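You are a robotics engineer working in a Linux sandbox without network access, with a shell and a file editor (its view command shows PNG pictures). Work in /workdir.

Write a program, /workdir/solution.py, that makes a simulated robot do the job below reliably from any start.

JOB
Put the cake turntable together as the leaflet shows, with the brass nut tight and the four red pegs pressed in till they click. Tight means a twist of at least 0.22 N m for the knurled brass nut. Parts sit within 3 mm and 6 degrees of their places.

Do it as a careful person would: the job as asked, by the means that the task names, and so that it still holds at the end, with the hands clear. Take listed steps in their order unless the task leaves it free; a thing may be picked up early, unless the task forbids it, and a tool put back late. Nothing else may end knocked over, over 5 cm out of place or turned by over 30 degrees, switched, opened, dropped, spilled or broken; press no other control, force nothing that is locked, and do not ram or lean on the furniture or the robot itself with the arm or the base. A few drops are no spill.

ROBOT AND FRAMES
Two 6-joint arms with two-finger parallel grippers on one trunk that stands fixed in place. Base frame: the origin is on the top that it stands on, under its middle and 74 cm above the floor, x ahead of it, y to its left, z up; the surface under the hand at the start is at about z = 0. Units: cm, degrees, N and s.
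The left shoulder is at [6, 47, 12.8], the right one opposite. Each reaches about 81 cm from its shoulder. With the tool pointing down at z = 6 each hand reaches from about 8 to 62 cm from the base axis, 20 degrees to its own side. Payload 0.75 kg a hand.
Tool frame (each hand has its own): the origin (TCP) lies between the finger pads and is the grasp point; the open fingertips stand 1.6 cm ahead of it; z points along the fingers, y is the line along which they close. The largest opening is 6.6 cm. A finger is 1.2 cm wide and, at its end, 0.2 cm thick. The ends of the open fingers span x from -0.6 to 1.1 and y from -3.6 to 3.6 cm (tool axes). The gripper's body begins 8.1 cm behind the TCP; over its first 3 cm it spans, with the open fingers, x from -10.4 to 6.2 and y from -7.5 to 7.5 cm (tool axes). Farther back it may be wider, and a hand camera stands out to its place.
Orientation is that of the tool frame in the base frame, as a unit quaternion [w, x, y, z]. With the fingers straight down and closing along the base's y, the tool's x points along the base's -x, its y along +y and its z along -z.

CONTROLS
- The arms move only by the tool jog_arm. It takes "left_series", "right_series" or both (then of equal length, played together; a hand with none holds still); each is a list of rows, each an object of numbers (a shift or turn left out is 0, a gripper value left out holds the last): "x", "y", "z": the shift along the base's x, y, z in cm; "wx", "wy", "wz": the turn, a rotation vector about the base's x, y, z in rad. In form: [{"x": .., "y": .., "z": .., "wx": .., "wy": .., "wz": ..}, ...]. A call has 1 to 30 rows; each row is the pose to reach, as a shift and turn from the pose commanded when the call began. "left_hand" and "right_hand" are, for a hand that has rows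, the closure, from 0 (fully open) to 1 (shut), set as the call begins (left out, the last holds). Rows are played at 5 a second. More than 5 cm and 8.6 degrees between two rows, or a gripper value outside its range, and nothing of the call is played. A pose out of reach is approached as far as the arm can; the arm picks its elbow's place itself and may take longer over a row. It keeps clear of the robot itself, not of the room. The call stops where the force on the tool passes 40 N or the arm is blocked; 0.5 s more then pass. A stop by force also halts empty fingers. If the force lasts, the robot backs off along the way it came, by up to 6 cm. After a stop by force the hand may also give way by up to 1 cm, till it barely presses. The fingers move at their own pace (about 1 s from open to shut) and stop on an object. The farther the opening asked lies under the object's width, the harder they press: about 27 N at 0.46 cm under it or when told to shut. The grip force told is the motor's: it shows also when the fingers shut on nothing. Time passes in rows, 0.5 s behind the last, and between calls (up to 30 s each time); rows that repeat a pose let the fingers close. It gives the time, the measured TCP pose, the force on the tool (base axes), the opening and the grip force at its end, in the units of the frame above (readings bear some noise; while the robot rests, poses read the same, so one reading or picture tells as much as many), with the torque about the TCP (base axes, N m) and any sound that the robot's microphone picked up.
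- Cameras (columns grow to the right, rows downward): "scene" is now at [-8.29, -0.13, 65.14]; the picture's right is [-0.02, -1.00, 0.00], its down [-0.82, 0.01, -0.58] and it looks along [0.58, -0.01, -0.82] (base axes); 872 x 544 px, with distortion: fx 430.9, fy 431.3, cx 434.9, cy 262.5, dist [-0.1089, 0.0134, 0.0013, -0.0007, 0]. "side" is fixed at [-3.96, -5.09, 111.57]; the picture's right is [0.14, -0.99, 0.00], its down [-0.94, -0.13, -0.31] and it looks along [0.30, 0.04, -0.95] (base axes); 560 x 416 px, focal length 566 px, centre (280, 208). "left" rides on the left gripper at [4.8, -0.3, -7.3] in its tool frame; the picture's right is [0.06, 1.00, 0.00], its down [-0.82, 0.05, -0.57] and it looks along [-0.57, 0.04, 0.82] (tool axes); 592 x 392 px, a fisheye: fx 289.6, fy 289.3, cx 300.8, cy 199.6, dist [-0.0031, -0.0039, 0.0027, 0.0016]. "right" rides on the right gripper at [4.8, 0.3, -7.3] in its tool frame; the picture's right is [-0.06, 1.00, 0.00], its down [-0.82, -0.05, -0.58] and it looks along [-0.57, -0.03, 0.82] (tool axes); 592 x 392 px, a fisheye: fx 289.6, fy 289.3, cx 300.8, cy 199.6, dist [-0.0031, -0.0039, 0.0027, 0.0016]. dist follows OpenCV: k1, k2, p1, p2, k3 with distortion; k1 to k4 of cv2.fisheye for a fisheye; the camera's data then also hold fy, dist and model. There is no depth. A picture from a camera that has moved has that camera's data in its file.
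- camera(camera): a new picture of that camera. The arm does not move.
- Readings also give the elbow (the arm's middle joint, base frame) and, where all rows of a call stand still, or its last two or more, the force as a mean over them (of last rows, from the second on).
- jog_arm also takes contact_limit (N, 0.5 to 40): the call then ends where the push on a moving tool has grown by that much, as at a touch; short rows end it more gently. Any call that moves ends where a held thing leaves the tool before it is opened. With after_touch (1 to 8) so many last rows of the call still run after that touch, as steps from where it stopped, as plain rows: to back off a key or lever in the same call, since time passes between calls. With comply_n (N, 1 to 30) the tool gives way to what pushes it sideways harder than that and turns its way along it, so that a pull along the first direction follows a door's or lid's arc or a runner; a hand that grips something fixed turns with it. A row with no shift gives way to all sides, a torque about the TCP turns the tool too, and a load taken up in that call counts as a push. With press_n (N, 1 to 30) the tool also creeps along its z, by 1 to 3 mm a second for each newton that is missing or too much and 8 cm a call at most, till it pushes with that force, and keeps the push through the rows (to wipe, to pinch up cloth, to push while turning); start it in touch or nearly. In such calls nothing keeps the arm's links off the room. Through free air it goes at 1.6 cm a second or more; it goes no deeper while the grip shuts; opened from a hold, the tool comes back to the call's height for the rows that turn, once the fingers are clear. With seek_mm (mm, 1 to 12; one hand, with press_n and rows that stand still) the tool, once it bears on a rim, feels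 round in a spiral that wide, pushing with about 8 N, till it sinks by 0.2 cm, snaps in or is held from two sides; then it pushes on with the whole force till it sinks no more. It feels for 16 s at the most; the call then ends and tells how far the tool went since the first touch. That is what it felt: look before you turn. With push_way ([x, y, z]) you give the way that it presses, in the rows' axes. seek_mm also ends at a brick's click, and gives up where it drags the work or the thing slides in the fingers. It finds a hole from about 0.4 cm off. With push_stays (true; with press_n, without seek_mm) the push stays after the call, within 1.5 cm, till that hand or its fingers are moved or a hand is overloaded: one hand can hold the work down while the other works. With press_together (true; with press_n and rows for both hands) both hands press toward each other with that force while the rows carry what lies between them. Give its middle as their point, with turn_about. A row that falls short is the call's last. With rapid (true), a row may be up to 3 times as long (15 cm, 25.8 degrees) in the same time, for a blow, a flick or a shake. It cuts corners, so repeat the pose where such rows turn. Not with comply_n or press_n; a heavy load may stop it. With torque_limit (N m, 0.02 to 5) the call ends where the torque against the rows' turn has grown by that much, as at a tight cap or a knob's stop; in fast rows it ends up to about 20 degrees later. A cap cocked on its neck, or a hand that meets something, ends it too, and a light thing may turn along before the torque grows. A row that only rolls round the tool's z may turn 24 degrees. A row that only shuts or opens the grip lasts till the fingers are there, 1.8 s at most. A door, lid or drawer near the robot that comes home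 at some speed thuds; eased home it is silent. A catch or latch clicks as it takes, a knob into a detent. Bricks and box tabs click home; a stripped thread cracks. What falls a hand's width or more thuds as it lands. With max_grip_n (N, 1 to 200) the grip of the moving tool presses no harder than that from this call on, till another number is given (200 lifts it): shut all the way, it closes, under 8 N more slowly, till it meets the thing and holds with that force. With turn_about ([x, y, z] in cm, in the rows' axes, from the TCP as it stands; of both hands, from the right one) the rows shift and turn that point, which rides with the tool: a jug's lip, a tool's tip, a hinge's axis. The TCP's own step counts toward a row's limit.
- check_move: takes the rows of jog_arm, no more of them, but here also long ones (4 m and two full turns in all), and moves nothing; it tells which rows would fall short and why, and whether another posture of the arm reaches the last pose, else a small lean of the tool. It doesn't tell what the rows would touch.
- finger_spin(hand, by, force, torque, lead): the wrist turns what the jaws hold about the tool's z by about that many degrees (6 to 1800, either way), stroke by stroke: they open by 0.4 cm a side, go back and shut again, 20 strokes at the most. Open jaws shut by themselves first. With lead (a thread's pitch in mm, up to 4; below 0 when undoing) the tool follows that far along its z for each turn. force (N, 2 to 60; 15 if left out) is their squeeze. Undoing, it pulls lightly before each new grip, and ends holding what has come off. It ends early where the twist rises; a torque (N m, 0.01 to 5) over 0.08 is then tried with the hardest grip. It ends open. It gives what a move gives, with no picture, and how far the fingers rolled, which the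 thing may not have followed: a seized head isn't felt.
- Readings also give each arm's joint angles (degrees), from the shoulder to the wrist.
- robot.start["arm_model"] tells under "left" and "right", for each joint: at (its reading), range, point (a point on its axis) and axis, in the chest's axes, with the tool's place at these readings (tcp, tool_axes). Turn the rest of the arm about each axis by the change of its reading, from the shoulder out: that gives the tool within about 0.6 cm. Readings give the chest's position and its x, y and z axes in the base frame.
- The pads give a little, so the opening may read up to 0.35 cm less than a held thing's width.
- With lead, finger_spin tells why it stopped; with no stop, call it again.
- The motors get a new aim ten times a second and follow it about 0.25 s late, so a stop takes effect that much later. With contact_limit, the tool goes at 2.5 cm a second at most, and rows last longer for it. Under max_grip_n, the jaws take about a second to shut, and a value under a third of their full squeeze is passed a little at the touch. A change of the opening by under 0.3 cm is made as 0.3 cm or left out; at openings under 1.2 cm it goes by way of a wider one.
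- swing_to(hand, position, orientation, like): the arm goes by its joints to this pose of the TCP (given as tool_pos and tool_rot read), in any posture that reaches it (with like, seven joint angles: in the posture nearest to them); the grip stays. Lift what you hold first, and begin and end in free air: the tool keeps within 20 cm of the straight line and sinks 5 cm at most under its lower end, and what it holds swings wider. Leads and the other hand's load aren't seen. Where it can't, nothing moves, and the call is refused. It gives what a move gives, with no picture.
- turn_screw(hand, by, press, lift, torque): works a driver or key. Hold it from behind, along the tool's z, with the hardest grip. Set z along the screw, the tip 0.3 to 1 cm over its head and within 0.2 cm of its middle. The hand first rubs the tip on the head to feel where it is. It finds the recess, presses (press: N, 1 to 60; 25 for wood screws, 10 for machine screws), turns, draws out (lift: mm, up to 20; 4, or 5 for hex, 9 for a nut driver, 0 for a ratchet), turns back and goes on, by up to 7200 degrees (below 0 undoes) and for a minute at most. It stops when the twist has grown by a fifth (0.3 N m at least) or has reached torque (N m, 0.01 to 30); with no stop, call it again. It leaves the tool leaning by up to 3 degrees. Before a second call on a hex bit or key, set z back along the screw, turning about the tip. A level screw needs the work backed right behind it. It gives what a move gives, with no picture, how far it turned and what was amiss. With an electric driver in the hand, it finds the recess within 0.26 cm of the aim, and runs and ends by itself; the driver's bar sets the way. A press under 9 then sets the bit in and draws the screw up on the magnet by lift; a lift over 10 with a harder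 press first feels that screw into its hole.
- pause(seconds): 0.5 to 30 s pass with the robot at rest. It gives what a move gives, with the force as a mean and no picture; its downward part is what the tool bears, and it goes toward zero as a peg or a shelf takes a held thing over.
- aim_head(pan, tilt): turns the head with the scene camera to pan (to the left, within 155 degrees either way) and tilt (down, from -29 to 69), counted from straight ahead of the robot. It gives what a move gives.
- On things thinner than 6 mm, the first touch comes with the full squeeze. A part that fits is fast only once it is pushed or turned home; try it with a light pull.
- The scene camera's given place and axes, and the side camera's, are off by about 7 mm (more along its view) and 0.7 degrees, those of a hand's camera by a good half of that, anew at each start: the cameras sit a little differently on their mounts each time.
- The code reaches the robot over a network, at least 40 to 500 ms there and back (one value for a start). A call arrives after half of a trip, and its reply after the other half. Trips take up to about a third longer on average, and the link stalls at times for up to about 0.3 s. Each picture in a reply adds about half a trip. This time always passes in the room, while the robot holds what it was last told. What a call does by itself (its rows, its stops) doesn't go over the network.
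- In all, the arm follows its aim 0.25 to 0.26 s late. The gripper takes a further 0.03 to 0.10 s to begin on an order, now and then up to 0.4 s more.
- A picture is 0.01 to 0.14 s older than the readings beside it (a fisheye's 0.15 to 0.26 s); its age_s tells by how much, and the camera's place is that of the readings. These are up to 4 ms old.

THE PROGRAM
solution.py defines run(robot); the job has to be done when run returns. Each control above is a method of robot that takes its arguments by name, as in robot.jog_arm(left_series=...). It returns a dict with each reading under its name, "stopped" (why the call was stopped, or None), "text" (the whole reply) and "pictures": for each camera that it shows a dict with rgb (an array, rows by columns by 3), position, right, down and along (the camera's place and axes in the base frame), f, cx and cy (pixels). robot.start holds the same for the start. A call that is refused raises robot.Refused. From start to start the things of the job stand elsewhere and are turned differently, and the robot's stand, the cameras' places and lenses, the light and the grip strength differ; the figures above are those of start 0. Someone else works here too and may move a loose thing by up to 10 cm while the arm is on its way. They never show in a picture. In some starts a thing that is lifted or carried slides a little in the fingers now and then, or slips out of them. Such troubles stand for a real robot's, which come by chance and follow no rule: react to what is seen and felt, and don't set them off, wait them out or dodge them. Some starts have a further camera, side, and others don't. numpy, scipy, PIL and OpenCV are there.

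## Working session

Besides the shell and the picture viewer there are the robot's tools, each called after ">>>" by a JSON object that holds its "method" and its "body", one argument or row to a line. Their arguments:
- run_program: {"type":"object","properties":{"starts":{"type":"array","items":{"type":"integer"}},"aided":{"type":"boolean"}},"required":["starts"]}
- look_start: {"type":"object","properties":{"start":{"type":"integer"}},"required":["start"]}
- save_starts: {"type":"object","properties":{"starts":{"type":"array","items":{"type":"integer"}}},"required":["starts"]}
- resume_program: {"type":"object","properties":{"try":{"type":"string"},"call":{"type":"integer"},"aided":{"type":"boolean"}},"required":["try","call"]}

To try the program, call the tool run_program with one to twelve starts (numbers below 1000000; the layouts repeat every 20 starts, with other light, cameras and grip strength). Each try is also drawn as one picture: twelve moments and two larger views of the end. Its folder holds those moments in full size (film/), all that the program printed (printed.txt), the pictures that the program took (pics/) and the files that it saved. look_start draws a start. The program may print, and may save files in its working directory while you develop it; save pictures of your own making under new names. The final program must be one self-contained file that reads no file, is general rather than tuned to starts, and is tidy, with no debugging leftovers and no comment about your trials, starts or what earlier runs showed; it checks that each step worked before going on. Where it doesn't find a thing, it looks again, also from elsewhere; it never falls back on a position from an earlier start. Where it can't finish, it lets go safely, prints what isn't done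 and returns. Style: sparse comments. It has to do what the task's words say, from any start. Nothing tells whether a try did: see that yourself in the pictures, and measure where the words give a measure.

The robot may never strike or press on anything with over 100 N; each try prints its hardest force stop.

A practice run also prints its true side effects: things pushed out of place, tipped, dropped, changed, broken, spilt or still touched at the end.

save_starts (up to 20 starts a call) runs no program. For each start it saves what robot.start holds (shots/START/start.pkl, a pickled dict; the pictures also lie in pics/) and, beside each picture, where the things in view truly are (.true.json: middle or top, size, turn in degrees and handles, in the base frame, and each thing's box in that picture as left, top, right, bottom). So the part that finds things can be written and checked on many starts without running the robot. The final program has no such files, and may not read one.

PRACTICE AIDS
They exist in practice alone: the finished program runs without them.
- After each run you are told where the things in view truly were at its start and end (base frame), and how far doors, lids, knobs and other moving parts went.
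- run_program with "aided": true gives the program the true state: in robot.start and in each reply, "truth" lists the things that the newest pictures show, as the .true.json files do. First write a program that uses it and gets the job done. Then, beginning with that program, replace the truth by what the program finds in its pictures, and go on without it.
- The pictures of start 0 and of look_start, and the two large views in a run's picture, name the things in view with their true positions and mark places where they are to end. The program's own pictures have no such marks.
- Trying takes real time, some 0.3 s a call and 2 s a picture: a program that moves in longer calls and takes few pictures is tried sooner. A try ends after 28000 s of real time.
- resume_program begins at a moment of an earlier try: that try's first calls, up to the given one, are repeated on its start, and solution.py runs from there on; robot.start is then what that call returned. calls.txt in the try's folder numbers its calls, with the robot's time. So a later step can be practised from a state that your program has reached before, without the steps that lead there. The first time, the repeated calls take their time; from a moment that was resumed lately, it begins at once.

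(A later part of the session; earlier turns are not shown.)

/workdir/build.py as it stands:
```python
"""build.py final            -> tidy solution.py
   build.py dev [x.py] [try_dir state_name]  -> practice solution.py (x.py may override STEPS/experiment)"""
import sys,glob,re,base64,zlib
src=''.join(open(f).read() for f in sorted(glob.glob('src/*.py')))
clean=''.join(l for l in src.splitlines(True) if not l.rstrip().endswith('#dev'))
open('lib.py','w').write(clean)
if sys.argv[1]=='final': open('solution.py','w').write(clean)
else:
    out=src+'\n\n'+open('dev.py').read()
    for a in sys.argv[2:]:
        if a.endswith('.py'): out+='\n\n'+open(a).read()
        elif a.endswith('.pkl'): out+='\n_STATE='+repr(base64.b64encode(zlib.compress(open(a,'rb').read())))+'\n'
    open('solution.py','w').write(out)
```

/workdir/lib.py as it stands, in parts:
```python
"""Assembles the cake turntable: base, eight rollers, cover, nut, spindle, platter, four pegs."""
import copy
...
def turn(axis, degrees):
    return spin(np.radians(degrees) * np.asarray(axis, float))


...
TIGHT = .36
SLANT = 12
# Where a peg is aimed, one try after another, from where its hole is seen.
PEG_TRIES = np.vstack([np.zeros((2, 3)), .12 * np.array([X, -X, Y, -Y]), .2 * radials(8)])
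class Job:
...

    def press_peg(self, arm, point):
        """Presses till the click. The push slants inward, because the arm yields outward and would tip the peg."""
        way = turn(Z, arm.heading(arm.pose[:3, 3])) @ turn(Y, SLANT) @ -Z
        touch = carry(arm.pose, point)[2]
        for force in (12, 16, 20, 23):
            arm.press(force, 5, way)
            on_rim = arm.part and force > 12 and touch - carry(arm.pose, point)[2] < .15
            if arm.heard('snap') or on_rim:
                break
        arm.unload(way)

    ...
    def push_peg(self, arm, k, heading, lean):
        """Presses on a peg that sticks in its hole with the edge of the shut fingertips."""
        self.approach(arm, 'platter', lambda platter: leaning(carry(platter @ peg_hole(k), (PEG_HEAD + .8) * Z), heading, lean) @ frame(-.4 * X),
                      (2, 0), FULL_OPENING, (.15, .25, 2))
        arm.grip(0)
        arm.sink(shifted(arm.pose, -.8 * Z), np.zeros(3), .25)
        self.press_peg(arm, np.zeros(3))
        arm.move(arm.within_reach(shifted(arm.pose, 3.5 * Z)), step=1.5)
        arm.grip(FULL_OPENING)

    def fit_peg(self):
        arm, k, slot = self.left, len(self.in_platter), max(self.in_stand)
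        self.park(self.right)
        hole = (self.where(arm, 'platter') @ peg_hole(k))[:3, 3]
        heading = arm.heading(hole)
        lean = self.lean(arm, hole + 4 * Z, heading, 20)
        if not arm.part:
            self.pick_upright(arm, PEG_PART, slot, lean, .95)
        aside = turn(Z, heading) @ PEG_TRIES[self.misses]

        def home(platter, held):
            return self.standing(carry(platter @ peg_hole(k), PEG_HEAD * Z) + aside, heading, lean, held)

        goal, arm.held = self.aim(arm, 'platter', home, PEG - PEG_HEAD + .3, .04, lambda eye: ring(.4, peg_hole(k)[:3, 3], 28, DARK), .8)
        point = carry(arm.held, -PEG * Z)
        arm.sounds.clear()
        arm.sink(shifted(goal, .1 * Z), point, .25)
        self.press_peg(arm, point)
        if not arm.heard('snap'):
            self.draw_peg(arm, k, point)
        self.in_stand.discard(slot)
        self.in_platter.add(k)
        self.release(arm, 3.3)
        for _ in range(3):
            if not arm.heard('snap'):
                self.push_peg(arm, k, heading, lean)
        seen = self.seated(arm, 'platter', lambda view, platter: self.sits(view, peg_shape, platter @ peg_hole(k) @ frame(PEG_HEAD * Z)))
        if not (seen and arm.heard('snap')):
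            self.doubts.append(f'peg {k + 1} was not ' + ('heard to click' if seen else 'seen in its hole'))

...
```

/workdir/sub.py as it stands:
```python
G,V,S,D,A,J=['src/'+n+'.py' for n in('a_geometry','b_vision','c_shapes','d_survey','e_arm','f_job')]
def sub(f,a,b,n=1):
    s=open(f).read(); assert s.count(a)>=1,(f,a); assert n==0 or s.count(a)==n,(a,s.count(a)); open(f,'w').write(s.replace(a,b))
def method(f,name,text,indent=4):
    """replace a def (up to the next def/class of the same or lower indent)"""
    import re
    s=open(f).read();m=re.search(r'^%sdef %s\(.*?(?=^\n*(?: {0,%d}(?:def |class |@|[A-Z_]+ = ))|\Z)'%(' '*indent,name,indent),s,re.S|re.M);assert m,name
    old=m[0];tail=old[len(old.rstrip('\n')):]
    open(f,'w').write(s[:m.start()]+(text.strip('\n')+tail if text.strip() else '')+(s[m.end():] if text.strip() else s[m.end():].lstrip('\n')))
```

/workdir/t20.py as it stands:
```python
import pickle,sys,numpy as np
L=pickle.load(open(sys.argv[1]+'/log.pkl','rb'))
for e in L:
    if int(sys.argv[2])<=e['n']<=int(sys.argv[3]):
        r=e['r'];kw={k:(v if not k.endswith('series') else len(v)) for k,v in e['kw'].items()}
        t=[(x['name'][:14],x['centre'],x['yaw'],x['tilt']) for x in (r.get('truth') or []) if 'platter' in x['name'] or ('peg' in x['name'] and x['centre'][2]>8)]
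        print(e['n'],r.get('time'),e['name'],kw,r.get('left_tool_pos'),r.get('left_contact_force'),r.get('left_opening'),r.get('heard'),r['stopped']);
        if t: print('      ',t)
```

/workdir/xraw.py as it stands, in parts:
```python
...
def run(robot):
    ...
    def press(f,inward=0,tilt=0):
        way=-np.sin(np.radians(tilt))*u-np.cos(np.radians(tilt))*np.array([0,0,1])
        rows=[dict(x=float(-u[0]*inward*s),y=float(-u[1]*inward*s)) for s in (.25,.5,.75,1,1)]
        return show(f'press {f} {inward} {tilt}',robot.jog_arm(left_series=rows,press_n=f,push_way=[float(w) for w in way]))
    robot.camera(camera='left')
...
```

```bash
cd /workdir; cut -c1-250 runs/039_start136/said.txt | awk '/sunk/{p=1} p'; python3 t20.py runs/039_start136 396 420 | cut -c1-170 | sed -E 's/\(.stop peg., \[41[^)]*\),//' | paste - - | sed -E 's/ +/ /g; s/left_series/r/; s/turntable//'
```

```text
[393 577s] sunk [0. 0. 0.] [-5.   7.1  7.5]
[394 578s] press 12 0.19 [-0.8  1.5 14.8]
[395 580s] press 16 0.29 [-2.4  2.7 19.1]
[396 582s] press 20 0.37 [-3.4  4.9 21.1]
[397 583s] press 23 0.64 [-5.2  6.  27.5]
[402 587s] drawn [ 0.24 -0.32 -0.86] [0.04 0.05 0.92] [37.56  2.61 11.88] rv[ 3.2  2.  -0.3] 0.73 [([37.0, 3.2, 10.4], -91.0, 4)] [([32.5, 7.7, 12.7], -97.0, 11)]
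[408 594s] marks [ 0.02 -0.    0.    0.    0.    0.72] 51 0.73
[408 594s] left platter [37.54  2.6  11.35] rv[0.2 0.  0.5] 337 0.82 [-0.   0.7 -1.3 -0.2 -0.3 -3.5]
[409 596s] miss [-0.05 -0.04  0.32 -0.18 -0.22  0.17]
[411 597s] marks [ 0.03 -0.    0.   -0.    0.    0.  ] 50 0.72
[411 597s] left platter [37.53  2.56 11.34] rv[0.2 0.  0.5] 326 0.76 [ 0.   0.7 -1.3 -0.3 -0.4 -3.5]
[414 602s] press 12 0.06 [ 0.  -0.7 13.9]
[415 604s] press 16 0.07 [ 0.  -0.8 20.3]
[416 605s] press 20 0.08 [-0.6 -1.5 25.6]
[417 607s] press 23 0.1 [ 0.9 -0.7 27.8]
   # 418 jog_arm ['heard: snap']
[421 611s] marks [ 0.02 -0.01 -0.    0.   -0.01  1.87] 52 0.98
[421 611s] left platter [37.74  2.45 11.31] rv[0.1 0.  2.4] 339 0.82 [ 0.   0.7 -1.3 -0.3 -0.5 -3.5]
[421 611s] sits [ 0.05 -0.04 -0.07 -0.09 -0.07 -0.  ] 54 0.93
[421 611s] [([32.4, 7.5, 11.6], -95.0, 1)] [([37.2, 2.9, 9.9], -88.0, 0)] [([37.1, 3.1, 5.7], -90.0, 0)]
396 581.8 jog_arm {'press_n': 20, 'push_way': [0.0, 0.0, -1.0], 'r': 5} [32.76, 7.5, 13.29] [-3.4, 4.9, 21.1] 1.65 None None	 [(' plat', [37.2, 2.9, 9.9], -90.0, 0), ('stop peg', [32.7, 7.4, 11.9], -95.0, 12)]
397 583.4 jog_arm {'press_n': 23, 'push_way': [0.0, 0.0, -1.0], 'r': 5} [32.79, 7.43, 13.02] [-5.2, 6.0, 27.5] 1.65 None None	 [(' plat', [37.2, 2.9, 9.9], -90.0, 0), ('stop peg', [32.6, 7.4, 11.7], -96.0, 10)]
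398 584.2 jog_arm {'r': 1} [32.65, 7.67, 13.05] [-2.3, 3.5, 3.1] 1.65 None None	 [(' plat', [37.0, 3.1, 9.9], -91.0, 0), ('stop peg', [32.5, 7.7, 11.8], -97.0, 11)]
399 585.3 jog_arm {'r': 2} [32.77, 7.79, 13.82] [1.4, -1.7, -6.9] 1.65 None None	 [(' plat', [37.0, 3.2, 10.3], -91.0, 3), ('stop peg', [32.6, 7.8, 12.5], -97.0, 12)]
400 586.3 jog_arm {'r': 2} [32.73, 7.75, 13.87] [1.7, -4.1, -8.3] 1.65 None None	 [(' plat', [37.0, 3.2, 10.4], -91.0, 3), ('stop peg', [32.5, 7.8, 12.6], -97.0, 12)]
401 587.3 jog_arm {'r': 2} [32.71, 7.69, 13.97] [2.5, -2.8, -8.1] 1.65 None None	 [(' plat', [37.0, 3.2, 10.4], -91.0, 4), ('stop peg', [32.5, 7.7, 12.7], -97.0, 11)]
402 None camera {'camera': 'left'} None None None None None	 [(' plat', [37.0, 3.2, 10.4], -91.0, 4), ('stop peg', [32.5, 7.7, 12.7], -97.0, 11)]
403 589.1 jog_arm {'r': 4} [32.6, 7.55, 13.19] [-2.7, 6.0, -0.1] 1.65 None None	 [(' plat', [37.0, 3.1, 10.0], -90.0, 0), ('stop peg', [32.4, 7.6, 11.9], -97.0, 12)]
404 589.9 jog_arm {'r': 1} [32.6, 7.54, 13.18] [-0.1, 1.6, -2.8] 1.65 None None	 [(' plat', [37.0, 3.1, 10.0], -90.0, 0), ('stop peg', [32.4, 7.6, 11.9], -97.0, 12)]
405 591.1 jog_arm {'r': 2, 'left_hand': 0.5} [32.54, 7.5, 13.18] [4.1, -5.0, 1.9] 3.33 None None	 [(' plat', [37.0, 3.1, 9.9], -90.0, 0), ('stop peg', [32.4, 7.6, 11.8], -97.0, 9)]
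406 592.7 jog_arm {'r': 5} [32.45, 7.52, 17.0] [0.3, 0.4, -5.8] 3.33 None None	 [(' plat', [37.0, 3.1, 9.9], -90.0, 0), ('stop peg', [32.4, 7.6, 11.8], -97.0, 9)]
407 594.0 jog_arm {'r': 1, 'left_hand': 0.0} [32.69, 7.61, 16.91] [7.1, -10.4, 1.8] 6.61 None None	 [(' plat', [37.0, 3.1, 9.9], -90.0, 0), ('stop peg', [32.4, 7.6, 11.8], -97.0, 9)]
408 None camera {'camera': 'left'} None None None None None	 [(' plat', [37.0, 3.1, 9.9], -90.0, 0), ('stop peg', [32.4, 7.6, 11.8], -97.0, 9)]
409 595.6 jog_arm {'r': 2, 'left_hand': 0.0} [32.63, 7.76, 14.82] [0.3, -1.4, 3.9] 6.61 None None	 [(' plat', [37.0, 3.1, 9.9], -90.0, 0), ('stop peg', [32.4, 7.6, 11.8], -97.0, 9)]
410 596.6 jog_arm {'r': 2} [32.59, 7.66, 15.15] [-4.9, 8.0, -3.3] 6.61 None None	 [(' plat', [37.0, 3.1, 9.9], -90.0, 0), ('stop peg', [32.4, 7.6, 11.8], -97.0, 9)]
411 None camera {'camera': 'left'} None None None None None	 [(' plat', [37.0, 3.1, 9.9], -90.0, 0), ('stop peg', [32.4, 7.6, 11.8], -97.0, 9)]
412 598.9 jog_arm {'r': 2, 'left_hand': 1.0} [32.62, 7.59, 15.25] [-4.1, 5.4, -2.2] 0.0 None None	 [(' plat', [37.0, 3.1, 9.9], -90.0, 0), ('stop peg', [32.4, 7.6, 11.8], -97.0, 9)]
413 600.5 jog_arm {'r': 5} [32.7, 7.56, 14.78] [-4.3, 6.4, 2.4] 0.0 None None	 [(' plat', [37.0, 3.0, 9.9], -90.0, 0), ('stop peg', [32.4, 7.6, 11.8], -97.0, 9)]
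414 602.1 jog_arm {'press_n': 12, 'push_way': [-0.11628502405985483, 0.17235157196294595, -0.9781476007338057], 'r': 5} [32.82, 7.33, 14.71] [0.0, -0.7, 13.9] 0	 [(' plat', [37.1, 2.9, 9.9], -90.0, 0), ('stop peg', [32.5, 7.5, 11.8], -97.0, 10)]
415 603.7 jog_arm {'press_n': 16, 'push_way': [-0.11628502405985483, 0.17235157196294595, -0.9781476007338057], 'r': 5} [32.84, 7.27, 14.69] [0.0, -0.8, 20.3] 0	 [(' plat', [37.2, 2.9, 9.9], -90.0, 0), ('stop peg', [32.6, 7.4, 11.8], -96.0, 12)]
416 605.3 jog_arm {'press_n': 20, 'push_way': [-0.11628502405985483, 0.17235157196294595, -0.9781476007338057], 'r': 5} [32.83, 7.24, 14.67] [-0.6, -1.5, 25.6] 	 [(' plat', [37.2, 2.9, 9.9], -89.0, 0), ('stop peg', [32.5, 7.4, 11.8], -96.0, 11)]
417 606.9 jog_arm {'press_n': 23, 'push_way': [-0.11628502405985483, 0.17235157196294595, -0.9781476007338057], 'r': 5} [32.8, 7.22, 14.65] [0.9, -0.7, 27.8] 0.	 [(' plat', [37.2, 2.9, 9.9], -88.0, 0), ('stop peg', [32.5, 7.3, 11.7], -96.0, 11)]
418 607.7 jog_arm {'r': 1} [32.66, 7.46, 14.53] [-5.5, 6.0, 4.6] 0.0 snap None	 [(' plat', [37.2, 2.9, 9.9], -88.0, 0), ('stop peg', [32.4, 7.4, 11.6], -95.0, 1)]
419 609.4 jog_arm {'r': 5} [32.74, 7.54, 17.07] [0.4, -1.9, -6.2] 0.0 None None	 [(' plat', [37.2, 2.9, 9.9], -88.0, 0), ('stop peg', [32.4, 7.5, 11.6], -95.0, 1)]
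420 611.2 jog_arm {'r': 2, 'left_hand': 0.0} [32.7, 7.53, 17.26] [1.6, -1.6, -4.9] 6.54 None None	 [(' plat', [37.2, 2.9, 9.9], -88.0, 0), ('stop peg', [32.4, 7.5, 11.6], -95.0, 1)]
```

```bash
cd /workdir; cat > /tmp/e.py <<'E'
from sub import *
sub(J,"SLANT = 12\n","")
sub(J,"def press_peg(self, arm, point):","def press_peg(self, arm, point, slant):")
sub(J,"turn(Y, SLANT)","turn(Y, slant)")
sub(J,"self.press_peg(arm, np.zeros(3))","self.press_peg(arm, np.zeros(3), 22)")
sub(J,"self.press_peg(arm, point)","self.press_peg(arm, point, 12)")
E
PYTHONPATH=. python3 /tmp/e.py; python3 build.py dev
```

```text
(no output)
```

>>> {"method": "run_program", "body": {
  "starts": [136,152,153,154,155,156,158,160,161,162,163,169],
  "aided": true
}}

```text
start 136: the program ran to its end; ended at 691 s after 483 calls; force stops 0; side effects: none; picture: runs/040_start136/film.png
truly, at the start (base frame, cm): turntable base middle [37.2, 3.0, 5.7], turned -90.0 degrees; roller middle [20.0, -4.0, 3.5], turned 0.0 degrees; roller middle [20.0, -8.7, 3.5], turned 0.0 degrees; roller middle [20.0, -13.4, 3.5], turned 0.0 degrees; roller middle [20.0, -18.1, 3.5], turned 0.0 degrees; roller middle [20.0, -22.8, 3.5], turned 0.0 degrees; roller middle [20.0, -27.5, 3.5], turned 0.0 degrees; roller middle [20.0, -32.2, 3.5], turned 0.0 degrees; roller middle [20.0, -36.9, 3.5], turned 0.0 degrees; roller cover middle [37.4, -27.0, 2.1], turned -80.0 degrees; steel spindle middle [19.2, 17.8, 3.7], turned -90.0 degrees; turntable platter middle [36.4, 33.0, 2.7], turned -90.0 degrees; knurled brass nut middle [20.4, 8.5, 2.0], turned -90.0 degrees; stop peg middle [19.2, 36.2, 3.4], turned -90.0 degrees; stop peg middle [19.2, 31.6, 3.4], turned -90.0 degrees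; stop peg middle [19.2, 27.0, 3.4], turned -90.0 degrees
truly, at the end (base frame, cm): turntable base middle [36.9, 3.1, 5.7], turned -92.0 degrees; roller middle [42.2, 8.1, 7.1], turned 43.0 degrees; roller middle [37.1, 10.3, 7.1], turned 88.0 degrees; roller middle [44.1, 2.9, 7.1], turned -2.0 degrees; roller middle [31.9, 8.4, 7.1], turned -47.0 degrees; roller middle [31.6, -1.9, 7.1], turned 43.0 degrees; roller middle [41.8, -2.2, 7.1], turned -47.0 degrees; roller middle [36.7, -4.3, 7.1], turned -92.0 degrees; roller middle [29.5, 3.3, 7.1], turned -2.0 degrees; roller cover middle [36.9, 3.0, 8.1], turned -47.0 degrees; steel spindle middle [36.9, 3.1, 9.3], turned -81.0 degrees; turntable platter middle [36.8, 3.2, 9.9], turned -95.0 degrees; knurled brass nut middle [36.9, 3.1, 9.4], turned -85.0 degrees; stop peg middle [41.9, 7.4, 11.6], turned -88.0 degrees; stop peg middle [32.6, 8.3, 11.6], turned -96.0 degrees; stop peg middle [31.7, -1.0, 11.6], turned -99.0 degrees
[204] TROUBLE the cover did not go in
[398] TROUBLE the peg did not go in
[462] TROUBLE the peg did not go in
The turntable is assembled.

start 152: the program ran to its end; ended at 792 s after 492 calls; force stops 0; side effects: none; picture: runs/040_start152/film.png
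truly, at the start (base frame, cm): turntable base middle [40.7, 2.4, 5.7], turned -91.0 degrees; roller middle [23.3, -4.2, 3.5], turned -1.0 degrees; roller middle [23.2, -8.9, 3.5], turned -1.0 degrees; roller middle [23.1, -13.6, 3.5], turned -1.0 degrees; roller middle [23.0, -18.3, 3.5], turned -1.0 degrees; roller middle [22.9, -23.0, 3.5], turned -1.0 degrees; roller middle [22.8, -27.7, 3.5], turned -1.0 degrees; roller middle [22.7, -32.4, 3.5], turned -1.0 degrees; roller middle [22.6, -37.1, 3.5], turned -1.0 degrees; roller cover middle [40.2, -27.6, 2.1], turned -81.0 degrees; steel spindle middle [23.0, 17.6, 3.7], turned -91.0 degrees; turntable platter middle [40.5, 32.4, 2.7], turned -91.0 degrees; knurled brass nut middle [24.0, 8.3, 2.0], turned -91.0 degrees; stop peg middle [23.4, 36.0, 3.4], turned -91.0 degrees; stop peg middle [23.3, 31.4, 3.4], turned -91.0 degrees; stop peg middle [23.2, 26.8, 3.4], turned -91.0 degrees
truly, at the end (base frame, cm): turntable base middle [38.9, 4.8, 5.7], turned -86.0 degrees; roller middle [43.8, 10.3, 7.1], turned 49.0 degrees; roller middle [38.5, 12.0, 7.1], turned 94.0 degrees; roller middle [46.1, 5.3, 7.1], turned 4.0 degrees; roller middle [33.5, 9.5, 7.1], turned -41.0 degrees; roller middle [34.1, -0.8, 7.1], turned 49.0 degrees; roller middle [44.5, -0.1, 7.1], turned -41.0 degrees; roller middle [39.4, -2.5, 7.1], turned -86.0 degrees; roller middle [31.6, 4.3, 7.1], turned 4.0 degrees; roller cover middle [39.0, 4.8, 8.1], turned -41.0 degrees; steel spindle middle [38.9, 4.8, 9.3], turned -91.0 degrees; turntable platter middle [38.8, 4.9, 9.9], turned -88.0 degrees; knurled brass nut middle [38.9, 4.8, 9.4], turned -121.0 degrees; stop peg middle [43.3, 9.7, 11.7], turned -90.0 degrees; stop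 peg middle [34.0, 9.4, 11.6], turned -101.0 degrees; stop peg middle [34.3, 0.1, 11.6], turned -99.0 degrees
[468] TROUBLE the peg did not go in
The turntable is assembled.

start 153: the program ran to its end; ended at 726 s after 461 calls; force stops 0; side effects: none; picture: runs/040_start153/film.png
truly, at the start (base frame, cm): turntable base middle [40.5, 2.7, 5.7], turned -90.0 degrees; roller middle [23.3, -4.4, 3.5], turned 0.0 degrees; roller middle [23.3, -9.1, 3.5], turned 0.0 degrees; roller middle [23.3, -13.8, 3.5], turned 0.0 degrees; roller middle [23.3, -18.5, 3.5], turned 0.0 degrees; roller middle [23.3, -23.2, 3.5], turned 0.0 degrees; roller middle [23.3, -27.9, 3.5], turned 0.0 degrees; roller middle [23.4, -32.6, 3.5], turned 0.0 degrees; roller middle [23.4, -37.3, 3.5], turned 0.0 degrees; roller cover middle [40.7, -27.3, 2.1], turned -80.0 degrees; steel spindle middle [22.4, 17.5, 3.7], turned -90.0 degrees; turntable platter middle [39.6, 32.7, 2.7], turned -90.0 degrees; knurled brass nut middle [23.6, 8.2, 2.0], turned -90.0 degrees; stop peg middle [22.4, 35.9, 3.4], turned -90.0 degrees; stop peg middle [22.4, 31.3, 3.4], turned -90.0 degrees; stop peg middle [22.4, 26.7, 3.4], turned -90.0 degrees
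truly, at the end (base frame, cm): turntable base middle [39.6, 4.2, 5.7], turned -85.0 degrees; roller middle [44.2, 9.8, 7.1], turned 50.0 degrees; roller middle [38.9, 11.5, 7.1], turned 95.0 degrees; roller middle [46.9, 4.8, 7.1], turned 5.0 degrees; roller middle [34.9, -1.5, 7.1], turned 50.0 degrees; roller middle [34.0, 8.8, 7.1], turned -39.0 degrees; roller middle [45.2, -0.5, 7.1], turned -40.0 degrees; roller middle [40.3, -3.2, 7.1], turned -85.0 degrees; roller middle [32.3, 3.5, 7.1], turned 5.0 degrees; roller cover middle [39.6, 4.1, 8.1], turned -41.0 degrees; steel spindle middle [39.6, 4.2, 9.3], turned -88.0 degrees; turntable platter middle [39.5, 4.3, 9.9], turned -77.0 degrees; knurled brass nut middle [39.6, 4.2, 9.4], turned -118.0 degrees; stop peg middle [43.0, 9.9, 11.6], turned -80.0 degrees; stop peg middle [33.9, 7.7, 11.6], turned -92.0 degrees; stop peg middle [36.0, -1.3, 11.6], turned -101.0 degrees
The turntable is assembled.

start 154: the program ran to its end; ended at 703 s after 480 calls; force stops 0; side effects: none; picture: runs/040_start154/film.png
truly, at the start (base frame, cm): turntable base middle [41.8, 2.6, 5.7], turned -91.0 degrees; roller middle [24.5, -4.2, 3.5], turned -1.0 degrees; roller middle [24.5, -8.9, 3.5], turned -1.0 degrees; roller middle [24.4, -13.6, 3.5], turned -1.0 degrees; roller middle [24.4, -18.3, 3.5], turned -1.0 degrees; roller middle [24.3, -23.0, 3.5], turned -1.0 degrees; roller middle [24.3, -27.7, 3.5], turned -1.0 degrees; roller middle [24.2, -32.4, 3.5], turned -1.0 degrees; roller middle [24.2, -37.1, 3.5], turned -1.0 degrees; roller cover middle [41.7, -27.4, 2.1], turned -81.0 degrees; steel spindle middle [24.0, 17.6, 3.7], turned -91.0 degrees; turntable platter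 middle [41.4, 32.6, 2.7], turned -91.0 degrees; knurled brass nut middle [25.1, 8.3, 2.0], turned -91.0 degrees; stop peg middle [24.2, 36.0, 3.4], turned -91.0 degrees; stop peg middle [24.1, 31.4, 3.4], turned -91.0 degrees; stop peg middle [24.1, 26.8, 3.4], turned -91.0 degrees
truly, at the end (base frame, cm): turntable base middle [39.9, 5.7, 5.7], turned -82.0 degrees; roller middle [44.3, 11.6, 7.1], turned 53.0 degrees; roller middle [38.8, 12.9, 7.1], turned 98.0 degrees; roller middle [47.0, 6.8, 7.1], turned 8.0 degrees; roller middle [34.0, 10.1, 7.1], turned -36.0 degrees; roller middle [35.5, -0.2, 7.1], turned 53.0 degrees; roller middle [45.7, 1.4, 7.1], turned -37.0 degrees; roller middle [41.0, -1.6, 7.1], turned -82.0 degrees; roller middle [32.8, 4.6, 7.1], turned 8.0 degrees; roller cover middle [39.9, 5.7, 8.1], turned -38.0 degrees; steel spindle middle [39.9, 5.7, 9.3], turned -93.0 degrees; turntable platter middle [39.8, 5.8, 9.9], turned -80.0 degrees; knurled brass nut middle [39.9, 5.7, 9.4], turned -116.0 degrees; stop peg middle [43.6, 11.2, 11.6], turned -85.0 degrees; stop peg middle [34.4, 9.6, 11.6], turned -97.0 degrees; stop peg middle [36.0, 0.4, 11.7], turned -99.0 degrees
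The turntable is assembled.

start 155: the program ran to its end; ended at 741 s after 467 calls; force stops 0; side effects: none; picture: runs/040_start155/film.png
truly, at the start (base frame, cm): turntable base middle [40.7, 1.4, 5.7], turned -92.0 degrees; roller middle [23.2, -4.9, 3.5], turned -2.0 degrees; roller middle [23.1, -9.6, 3.5], turned -2.0 degrees; roller middle [22.9, -14.3, 3.5], turned -2.0 degrees; roller middle [22.7, -19.0, 3.5], turned -2.0 degrees; roller middle [22.5, -23.7, 3.5], turned -2.0 degrees; roller middle [22.3, -28.4, 3.5], turned -2.0 degrees; roller middle [22.1, -33.1, 3.5], turned -2.0 degrees; roller middle [22.0, -37.8, 3.5], turned -2.0 degrees; roller cover middle [39.7, -28.6, 2.1], turned -82.0 degrees; steel spindle middle [23.3, 16.9, 3.7], turned -92.0 degrees; turntable platter middle [41.1, 31.4, 2.7], turned -92.0 degrees; knurled brass nut middle [24.1, 7.6, 2.0], turned -92.0 degrees; stop peg middle [24.0, 35.3, 3.4], turned -92.0 degrees; stop peg middle [23.8, 30.7, 3.4], turned -92.0 degrees; stop peg middle [23.7, 26.1, 3.4], turned -92.0 degrees
truly, at the end (base frame, cm): turntable base middle [38.9, 4.6, 5.7], turned -83.0 degrees; roller middle [43.3, 10.3, 7.1], turned 52.0 degrees; roller middle [38.0, 11.8, 7.1], turned 97.0 degrees; roller middle [46.0, 5.5, 7.1], turned 7.0 degrees; roller middle [34.5, -1.1, 7.1], turned 52.0 degrees; roller middle [33.1, 9.0, 7.1], turned -38.0 degrees; roller middle [44.6, 0.1, 7.1], turned -38.0 degrees; roller middle [39.8, -2.7, 7.1], turned -83.0 degrees; roller middle [31.5, 3.7, 7.1], turned 7.0 degrees; roller cover middle [38.9, 4.6, 8.1], turned -36.0 degrees; steel spindle middle [38.8, 4.6, 9.3], turned -97.0 degrees; turntable platter middle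 [38.7, 4.6, 9.9], turned -79.0 degrees; knurled brass nut middle [38.9, 4.6, 9.4], turned -120.0 degrees; stop peg middle [42.5, 10.1, 11.6], turned -85.0 degrees; stop peg middle [33.3, 8.4, 11.7], turned -98.0 degrees; stop peg middle [35.0, -0.8, 11.6], turned -103.0 degrees
[449] TROUBLE the peg did not go in
The turntable is assembled.

start 156: the program ran to its end; ended at 629 s after 355 calls; force stops 0; side effects: none; picture: runs/040_start156/film.png
truly, at the start (base frame, cm): turntable base middle [37.2, 3.0, 5.7], turned -90.0 degrees; roller middle [20.0, -4.0, 3.5], turned 0.0 degrees; roller middle [20.0, -8.7, 3.5], turned 0.0 degrees; roller middle [20.0, -13.4, 3.5], turned 0.0 degrees; roller middle [20.0, -18.1, 3.5], turned 0.0 degrees; roller middle [20.0, -22.8, 3.5], turned 0.0 degrees; roller middle [20.0, -27.5, 3.5], turned 0.0 degrees; roller middle [20.0, -32.2, 3.5], turned 0.0 degrees; roller middle [20.0, -36.9, 3.5], turned 0.0 degrees; roller cover middle [37.4, -27.0, 2.1], turned -80.0 degrees; steel spindle middle [19.2, 17.8, 3.7], turned -90.0 degrees; turntable platter middle [36.4, 33.0, 2.7], turned -90.0 degrees; knurled brass nut middle [20.4, 8.5, 2.0], turned -90.0 degrees; stop peg middle [19.2, 36.2, 3.4], turned -90.0 degrees; stop peg middle [19.2, 31.6, 3.4], turned -90.0 degrees; stop peg middle [19.2, 27.0, 3.4], turned -90.0 degrees
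truly, at the end (base frame, cm): turntable base middle [37.1, 3.1, 5.7], turned -90.0 degrees; roller middle [42.3, 8.3, 7.1], turned 45.0 degrees; roller middle [37.1, 10.4, 7.1], turned 91.0 degrees; roller middle [44.3, 3.1, 7.1], turned 0.0 degrees; roller middle [31.9, 8.2, 7.1], turned -45.0 degrees; roller middle [31.9, -2.1, 7.1], turned 45.0 degrees; roller middle [42.2, -2.0, 7.1], turned -45.0 degrees; roller middle [37.1, -4.3, 7.1], turned -90.0 degrees; roller middle [29.9, 3.1, 7.1], turned 0.0 degrees; roller cover middle [37.2, 3.1, 8.1], turned -44.0 degrees; steel spindle middle [37.2, 3.1, 9.3], turned -87.0 degrees; turntable platter middle [33.8, 26.8, 2.7], turned -94.0 degrees; knurled brass nut middle [37.1, 3.1, 9.4], turned -85.0 degrees; stop peg middle [19.2, 36.2, 3.4], turned -90.0 degrees; stop peg middle [19.2, 31.6, 3.4], turned -90.0 degrees; stop peg middle [19.2, 27.0, 3.4], turned -90.0 degrees
[329] TROUBLE the part over the cover is not to be seen
[332] TROUBLE the part over the cover is not to be seen
[335] TROUBLE the part over the cover is not to be seen
[338] TROUBLE the part over the cover is not to be seen
[341] TROUBLE the part over the cover is not to be seen
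[344] TROUBLE the part over the cover is not to be seen
Gave up: the part over the cover is not to be seen
Not done: the platter, 4 pegs

start 158: the program ran to its end; ended at 732 s after 524 calls; force stops 0; side effects: none; picture: runs/040_start158/film.png
truly, at the start (base frame, cm): turntable base middle [37.2, 3.0, 5.7], turned -90.0 degrees; roller middle [20.0, -4.0, 3.5], turned 0.0 degrees; roller middle [20.0, -8.7, 3.5], turned 0.0 degrees; roller middle [20.0, -13.4, 3.5], turned 0.0 degrees; roller middle [20.0, -18.1, 3.5], turned 0.0 degrees; roller middle [20.0, -22.8, 3.5], turned 0.0 degrees; roller middle [20.0, -27.5, 3.5], turned 0.0 degrees; roller middle [20.0, -32.2, 3.5], turned 0.0 degrees; roller middle [20.0, -36.9, 3.5], turned 0.0 degrees; roller cover middle [37.4, -27.0, 2.1], turned -80.0 degrees; steel spindle middle [19.2, 17.8, 3.7], turned -90.0 degrees; turntable platter middle [36.4, 33.0, 2.7], turned -90.0 degrees; knurled brass nut middle [20.4, 8.5, 2.0], turned -90.0 degrees; stop peg middle [19.2, 36.2, 3.4], turned -90.0 degrees; stop peg middle [19.2, 31.6, 3.4], turned -90.0 degrees; stop peg middle [19.2, 27.0, 3.4], turned -90.0 degrees
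truly, at the end (base frame, cm): turntable base middle [36.1, 3.1, 5.7], turned -96.0 degrees; roller middle [41.8, 7.6, 7.1], turned 39.0 degrees; roller middle [36.9, 10.4, 7.1], turned 84.0 degrees; roller middle [43.5, 2.2, 7.1], turned -6.0 degrees; roller middle [31.6, 8.7, 7.1], turned -51.0 degrees; roller middle [30.4, -1.5, 7.1], turned 39.0 degrees; roller middle [40.6, -2.6, 7.1], turned -51.0 degrees; roller middle [35.3, -4.2, 7.1], turned -96.0 degrees; roller middle [28.8, 3.9, 7.1], turned -6.0 degrees; roller cover middle [36.1, 3.1, 8.1], turned -52.0 degrees; steel spindle middle [36.1, 3.1, 9.3], turned -82.0 degrees; turntable platter middle [36.1, 3.0, 9.9], turned -105.0 degrees; knurled brass nut middle [36.1, 3.1, 9.4], turned -107.0 degrees; stop peg middle [41.8, 6.3, 11.6], turned -88.0 degrees; stop peg middle [32.8, 8.8, 11.6], turned -96.0 degrees; stop peg middle [30.3, -0.2, 11.7], turned -99.0 degrees
[312] TROUBLE the spindle did not go in
The turntable is assembled.

start 160: the program ran to its end; ended at 851 s after 484 calls; force stops 0; side effects: none; picture: runs/040_start160/film.png
truly, at the start (base frame, cm): turntable base middle [39.5, -2.4, 5.7], turned -84.0 degrees; roller middle [24.0, -4.0, 3.5], turned 0.0 degrees; roller middle [24.1, -8.7, 3.5], turned 0.0 degrees; roller middle [24.1, -13.4, 3.5], turned 0.0 degrees; roller middle [24.1, -18.1, 3.5], turned 0.0 degrees; roller middle [24.2, -22.8, 3.5], turned 0.0 degrees; roller middle [24.2, -27.5, 3.5], turned 0.0 degrees; roller middle [24.2, -32.2, 3.5], turned 0.0 degrees; roller middle [24.3, -36.9, 3.5], turned 0.0 degrees; roller cover middle [41.6, -26.8, 2.1], turned -80.0 degrees; steel spindle middle [23.1, 17.8, 3.7], turned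 -90.0 degrees; turntable platter middle [40.1, 33.2, 2.7], turned -90.0 degrees; knurled brass nut middle [24.3, 8.5, 2.0], turned -90.0 degrees; stop peg middle [22.9, 36.2, 3.4], turned -90.0 degrees; stop peg middle [23.0, 31.6, 3.4], turned -90.0 degrees; stop peg middle [23.0, 27.0, 3.4], turned -90.0 degrees
truly, at the end (base frame, cm): turntable base middle [35.3, 2.2, 5.7], turned -93.0 degrees; roller middle [40.8, 7.1, 7.1], turned 41.0 degrees; roller middle [35.8, 9.5, 7.1], turned 86.0 degrees; roller middle [42.5, 1.8, 7.1], turned -3.0 degrees; roller middle [30.5, 7.6, 7.1], turned -48.0 degrees; roller middle [29.8, -2.7, 7.1], turned 42.0 degrees; roller middle [40.2, -3.3, 7.1], turned -48.0 degrees; roller middle [34.9, -5.2, 7.1], turned -93.0 degrees; roller cover middle [35.3, 2.2, 8.1], turned -49.0 degrees; steel spindle middle [35.3, 2.2, 9.3], turned -99.0 degrees; turntable platter middle [35.3, 2.3, 9.9], turned -94.0 degrees; knurled brass nut middle [35.3, 2.2, 9.4], turned -112.0 degrees; stop peg middle [40.2, 6.7, 11.6], turned -91.0 degrees; stop peg middle [30.9, 7.3, 11.6], turned -99.0 degrees; stop peg middle [30.3, -2.0, 11.6], turned -103.0 degrees; stop peg middle [39.6, -2.6, 11.6], turned -96.0 degrees
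[179] TROUBLE the roller did not go in
The turntable is assembled.

start 161: the program ran to its end; ended at 786 s after 502 calls; force stops 0; side effects: none; picture: runs/040_start161/film.png
truly, at the start (base frame, cm): turntable base middle [40.3, 2.6, 5.7], turned -90.0 degrees; roller middle [23.1, -4.4, 3.5], turned 0.0 degrees; roller middle [23.1, -9.1, 3.5], turned 0.0 degrees; roller middle [23.1, -13.8, 3.5], turned 0.0 degrees; roller middle [23.1, -18.5, 3.5], turned 0.0 degrees; roller middle [23.0, -23.2, 3.5], turned 0.0 degrees; roller middle [23.0, -27.9, 3.5], turned 0.0 degrees; roller middle [23.0, -32.6, 3.5], turned 0.0 degrees; roller middle [23.0, -37.3, 3.5], turned 0.0 degrees; roller cover middle [40.4, -27.4, 2.1], turned -80.0 degrees; steel spindle middle [22.4, 17.4, 3.7], turned -90.0 degrees; turntable platter middle [39.6, 32.6, 2.7], turned -90.0 degrees; knurled brass nut middle [23.5, 8.1, 2.0], turned -90.0 degrees; stop peg middle [22.4, 35.8, 3.4], turned -90.0 degrees; stop peg middle [22.4, 31.2, 3.4], turned -90.0 degrees; stop peg middle [22.4, 26.6, 3.4], turned -90.0 degrees
truly, at the end (base frame, cm): turntable base middle [38.0, 5.4, 5.7], turned -86.0 degrees; roller middle [42.8, 11.0, 7.1], turned 49.0 degrees; roller middle [37.5, 12.6, 7.1], turned 94.0 degrees; roller middle [45.2, 6.0, 7.1], turned 4.0 degrees; roller middle [33.2, -0.1, 7.1], turned 49.0 degrees; roller middle [32.5, 10.2, 7.1], turned -41.0 degrees; roller middle [43.6, 0.6, 7.1], turned -41.0 degrees; roller middle [38.6, -1.7, 7.1], turned -86.0 degrees; roller middle [30.7, 5.0, 7.1], turned 4.0 degrees; roller cover middle [38.0, 5.4, 8.1], turned -40.0 degrees; steel spindle middle [38.0, 5.4, 9.3], turned -91.0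 degrees; turntable platter middle [37.9, 5.6, 9.9], turned -82.0 degrees; knurled brass nut middle [38.0, 5.4, 9.4], turned -120.0 degrees; stop peg middle [41.9, 10.9, 11.6], turned -85.0 degrees; stop peg middle [32.6, 9.6, 11.7], turned -97.0 degrees; stop peg middle [34.0, 0.3, 11.6], turned -99.0 degrees
[354] TROUBLE the platter left the hand
[355] LOST platter 0.0
The turntable is assembled.

start 162: the program ran to its end; ended at 777 s after 579 calls; force stops 0; side effects: none; picture: runs/040_start162/film.png
truly, at the start (base frame, cm): turntable base middle [40.5, 2.7, 5.7], turned -89.0 degrees; roller middle [23.4, -4.6, 3.5], turned 1.0 degrees; roller middle [23.4, -9.3, 3.5], turned 1.0 degrees; roller middle [23.5, -14.0, 3.5], turned 1.0 degrees; roller middle [23.6, -18.7, 3.5], turned 1.0 degrees; roller middle [23.6, -23.4, 3.5], turned 1.0 degrees; roller middle [23.7, -28.1, 3.5], turned 1.0 degrees; roller middle [23.7, -32.8, 3.5], turned 1.0 degrees; roller middle [23.8, -37.5, 3.5], turned 1.0 degrees; roller cover middle [41.1, -27.3, 2.1], turned -79.0 degrees; steel spindle middle [22.3, 17.3, 3.7], turned -89.0 degrees; turntable platter middle [39.3, 32.7, 2.7], turned -89.0 degrees; knurled brass nut middle [23.6, 8.0, 2.0], turned -89.0 degrees; stop peg middle [22.1, 35.6, 3.4], turned -89.0 degrees; stop peg middle [22.1, 31.0, 3.4], turned -89.0 degrees; stop peg middle [22.2, 26.4, 3.4], turned -89.0 degrees
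truly, at the end (base frame, cm): turntable base middle [39.1, 5.0, 5.7], turned -83.0 degrees; roller middle [43.5, 10.8, 7.1], turned 52.0 degrees; roller middle [38.2, 12.2, 7.1], turned 97.0 degrees; roller middle [46.4, 6.0, 7.1], turned 7.0 degrees; roller middle [33.3, 9.5, 7.1], turned -38.0 degrees; roller middle [34.6, -0.8, 7.1], turned 52.0 degrees; roller middle [44.8, 0.6, 7.1], turned -38.0 degrees; roller middle [40.0, -2.3, 7.1], turned -83.0 degrees; roller middle [31.7, 4.1, 7.1], turned 7.0 degrees; roller cover middle [39.0, 5.0, 8.1], turned -38.0 degrees; steel spindle middle [39.0, 5.0, 9.3], turned -83.0 degrees; turntable platter middle [39.0, 5.1, 9.9], turned -74.0 degrees; knurled brass nut middle [39.1, 5.0, 9.4], turned -115.0 degrees; stop peg middle [42.2, 10.9, 11.6], turned -91.0 degrees; stop peg middle [33.2, 8.3, 11.6], turned -95.0 degrees; stop peg middle [35.7, -0.6, 11.7], turned -94.0 degrees
[451] TROUBLE the peg did not go in
[466] TROUBLE the peg did not go in
The turntable is assembled.

start 163: the program ran to its end; ended at 700 s after 486 calls; force stops 0; side effects: none; picture: runs/040_start163/film.png
truly, at the start (base frame, cm): turntable base middle [37.2, 3.0, 5.7], turned -90.0 degrees; roller middle [20.0, -4.0, 3.5], turned 0.0 degrees; roller middle [20.0, -8.7, 3.5], turned 0.0 degrees; roller middle [20.0, -13.4, 3.5], turned 0.0 degrees; roller middle [20.0, -18.1, 3.5], turned 0.0 degrees; roller middle [20.0, -22.8, 3.5], turned 0.0 degrees; roller middle [20.0, -27.5, 3.5], turned 0.0 degrees; roller middle [20.0, -32.2, 3.5], turned 0.0 degrees; roller middle [20.0, -36.9, 3.5], turned 0.0 degrees; roller cover middle [37.4, -27.0, 2.1], turned -80.0 degrees; steel spindle middle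 [19.2, 17.8, 3.7], turned -90.0 degrees; turntable platter middle [36.4, 33.0, 2.7], turned -90.0 degrees; knurled brass nut middle [20.4, 8.5, 2.0], turned -90.0 degrees; stop peg middle [19.2, 36.2, 3.4], turned -90.0 degrees; stop peg middle [19.2, 31.6, 3.4], turned -90.0 degrees; stop peg middle [19.2, 27.0, 3.4], turned -90.0 degrees
truly, at the end (base frame, cm): turntable base middle [36.8, 3.1, 5.7], turned -92.0 degrees; roller middle [42.2, 8.0, 7.1], turned 43.0 degrees; roller middle [37.1, 10.3, 7.1], turned 88.0 degrees; roller middle [44.0, 2.8, 7.1], turned -3.0 degrees; roller middle [31.9, 8.5, 7.1], turned -47.0 degrees; roller middle [31.3, -1.8, 7.1], turned 43.0 degrees; roller middle [41.7, -2.3, 7.1], turned -48.0 degrees; roller middle [36.4, -4.2, 7.1], turned -92.0 degrees; roller middle [29.4, 3.5, 7.1], turned -2.0 degrees; roller cover middle [36.8, 3.0, 8.1], turned -48.0 degrees; steel spindle middle [36.8, 3.1, 9.3], turned -82.0 degrees; turntable platter middle [36.7, 3.2, 9.9], turned -101.0 degrees; knurled brass nut middle [36.8, 3.1, 9.4], turned -85.0 degrees; stop peg middle [42.2, 6.9, 11.6], turned -90.0 degrees; stop peg middle [33.0, 8.7, 11.7], turned -99.0 degrees; stop peg middle [31.2, -0.4, 11.6], turned -98.0 degrees
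[246] TROUBLE the nut did not go in
[392] TROUBLE the peg did not go in
The turntable is assembled.

start 169: the program ran to its end; ended at 825 s after 539 calls; force stops 0; side effects: none; picture: runs/040_start169/film.png
truly, at the start (base frame, cm): turntable base middle [41.8, -2.9, 5.7], turned -90.0 degrees; roller middle [24.6, -9.8, 3.5], turned 0.0 degrees; roller middle [24.6, -14.5, 3.5], turned 0.0 degrees; roller middle [24.5, -19.2, 3.5], turned 0.0 degrees; roller middle [24.5, -23.9, 3.5], turned 0.0 degrees; roller middle [24.5, -28.6, 3.5], turned 0.0 degrees; roller middle [24.4, -33.3, 3.5], turned 0.0 degrees; roller middle [24.4, -38.0, 3.5], turned 0.0 degrees; roller middle [24.4, -42.7, 3.5], turned 0.0 degrees; roller cover middle [41.8, -32.9, 2.1], turned -80.0 degrees; steel spindle middle [23.9, 12.1, 3.7], turned -90.0 degrees; turntable platter middle [41.2, 27.1, 2.7], turned -90.0 degrees; knurled brass nut middle [25.1, 2.7, 2.0], turned -90.0 degrees; stop peg middle [24.1, 30.5, 3.4], turned -90.0 degrees; stop peg middle [24.0, 25.9, 3.4], turned -90.0 degrees; stop peg middle [24.0, 21.3, 3.4], turned -90.0 degrees
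truly, at the end (base frame, cm): turntable base middle [37.6, 3.8, 5.7], turned -92.0 degrees; roller middle [42.9, 8.8, 7.1], turned 43.0 degrees; roller middle [37.8, 11.1, 7.1], turned 88.0 degrees; roller middle [44.8, 3.6, 7.1], turned -2.0 degrees; roller middle [32.6, 9.1, 7.1], turned -47.0 degrees; roller middle [32.3, -1.2, 7.1], turned 43.0 degrees; roller middle [42.7, -1.6, 7.1], turned -46.0 degrees; roller middle [37.3, -3.6, 7.1], turned -92.0 degrees; roller middle [30.2, 4.0, 7.1], turned -2.0 degrees; roller cover middle [37.6, 3.8, 8.1], turned -48.0 degrees; steel spindle middle [37.6, 3.8, 9.3], turned -89.0 degrees; turntable platter middle [37.5, 3.9, 9.9], turned -91.0 degrees; knurled brass nut middle [37.6, 3.8, 9.4], turned -148.0 degrees; stop peg middle [42.3, 8.4, 11.6], turned -107.0 degrees; stop peg middle [33.0, 8.7, 11.6], turned -95.0 degrees; stop peg middle [32.7, -0.7, 11.6], turned -93.0 degrees
[460] TROUBLE the peg did not go in
The turntable is assembled.
```

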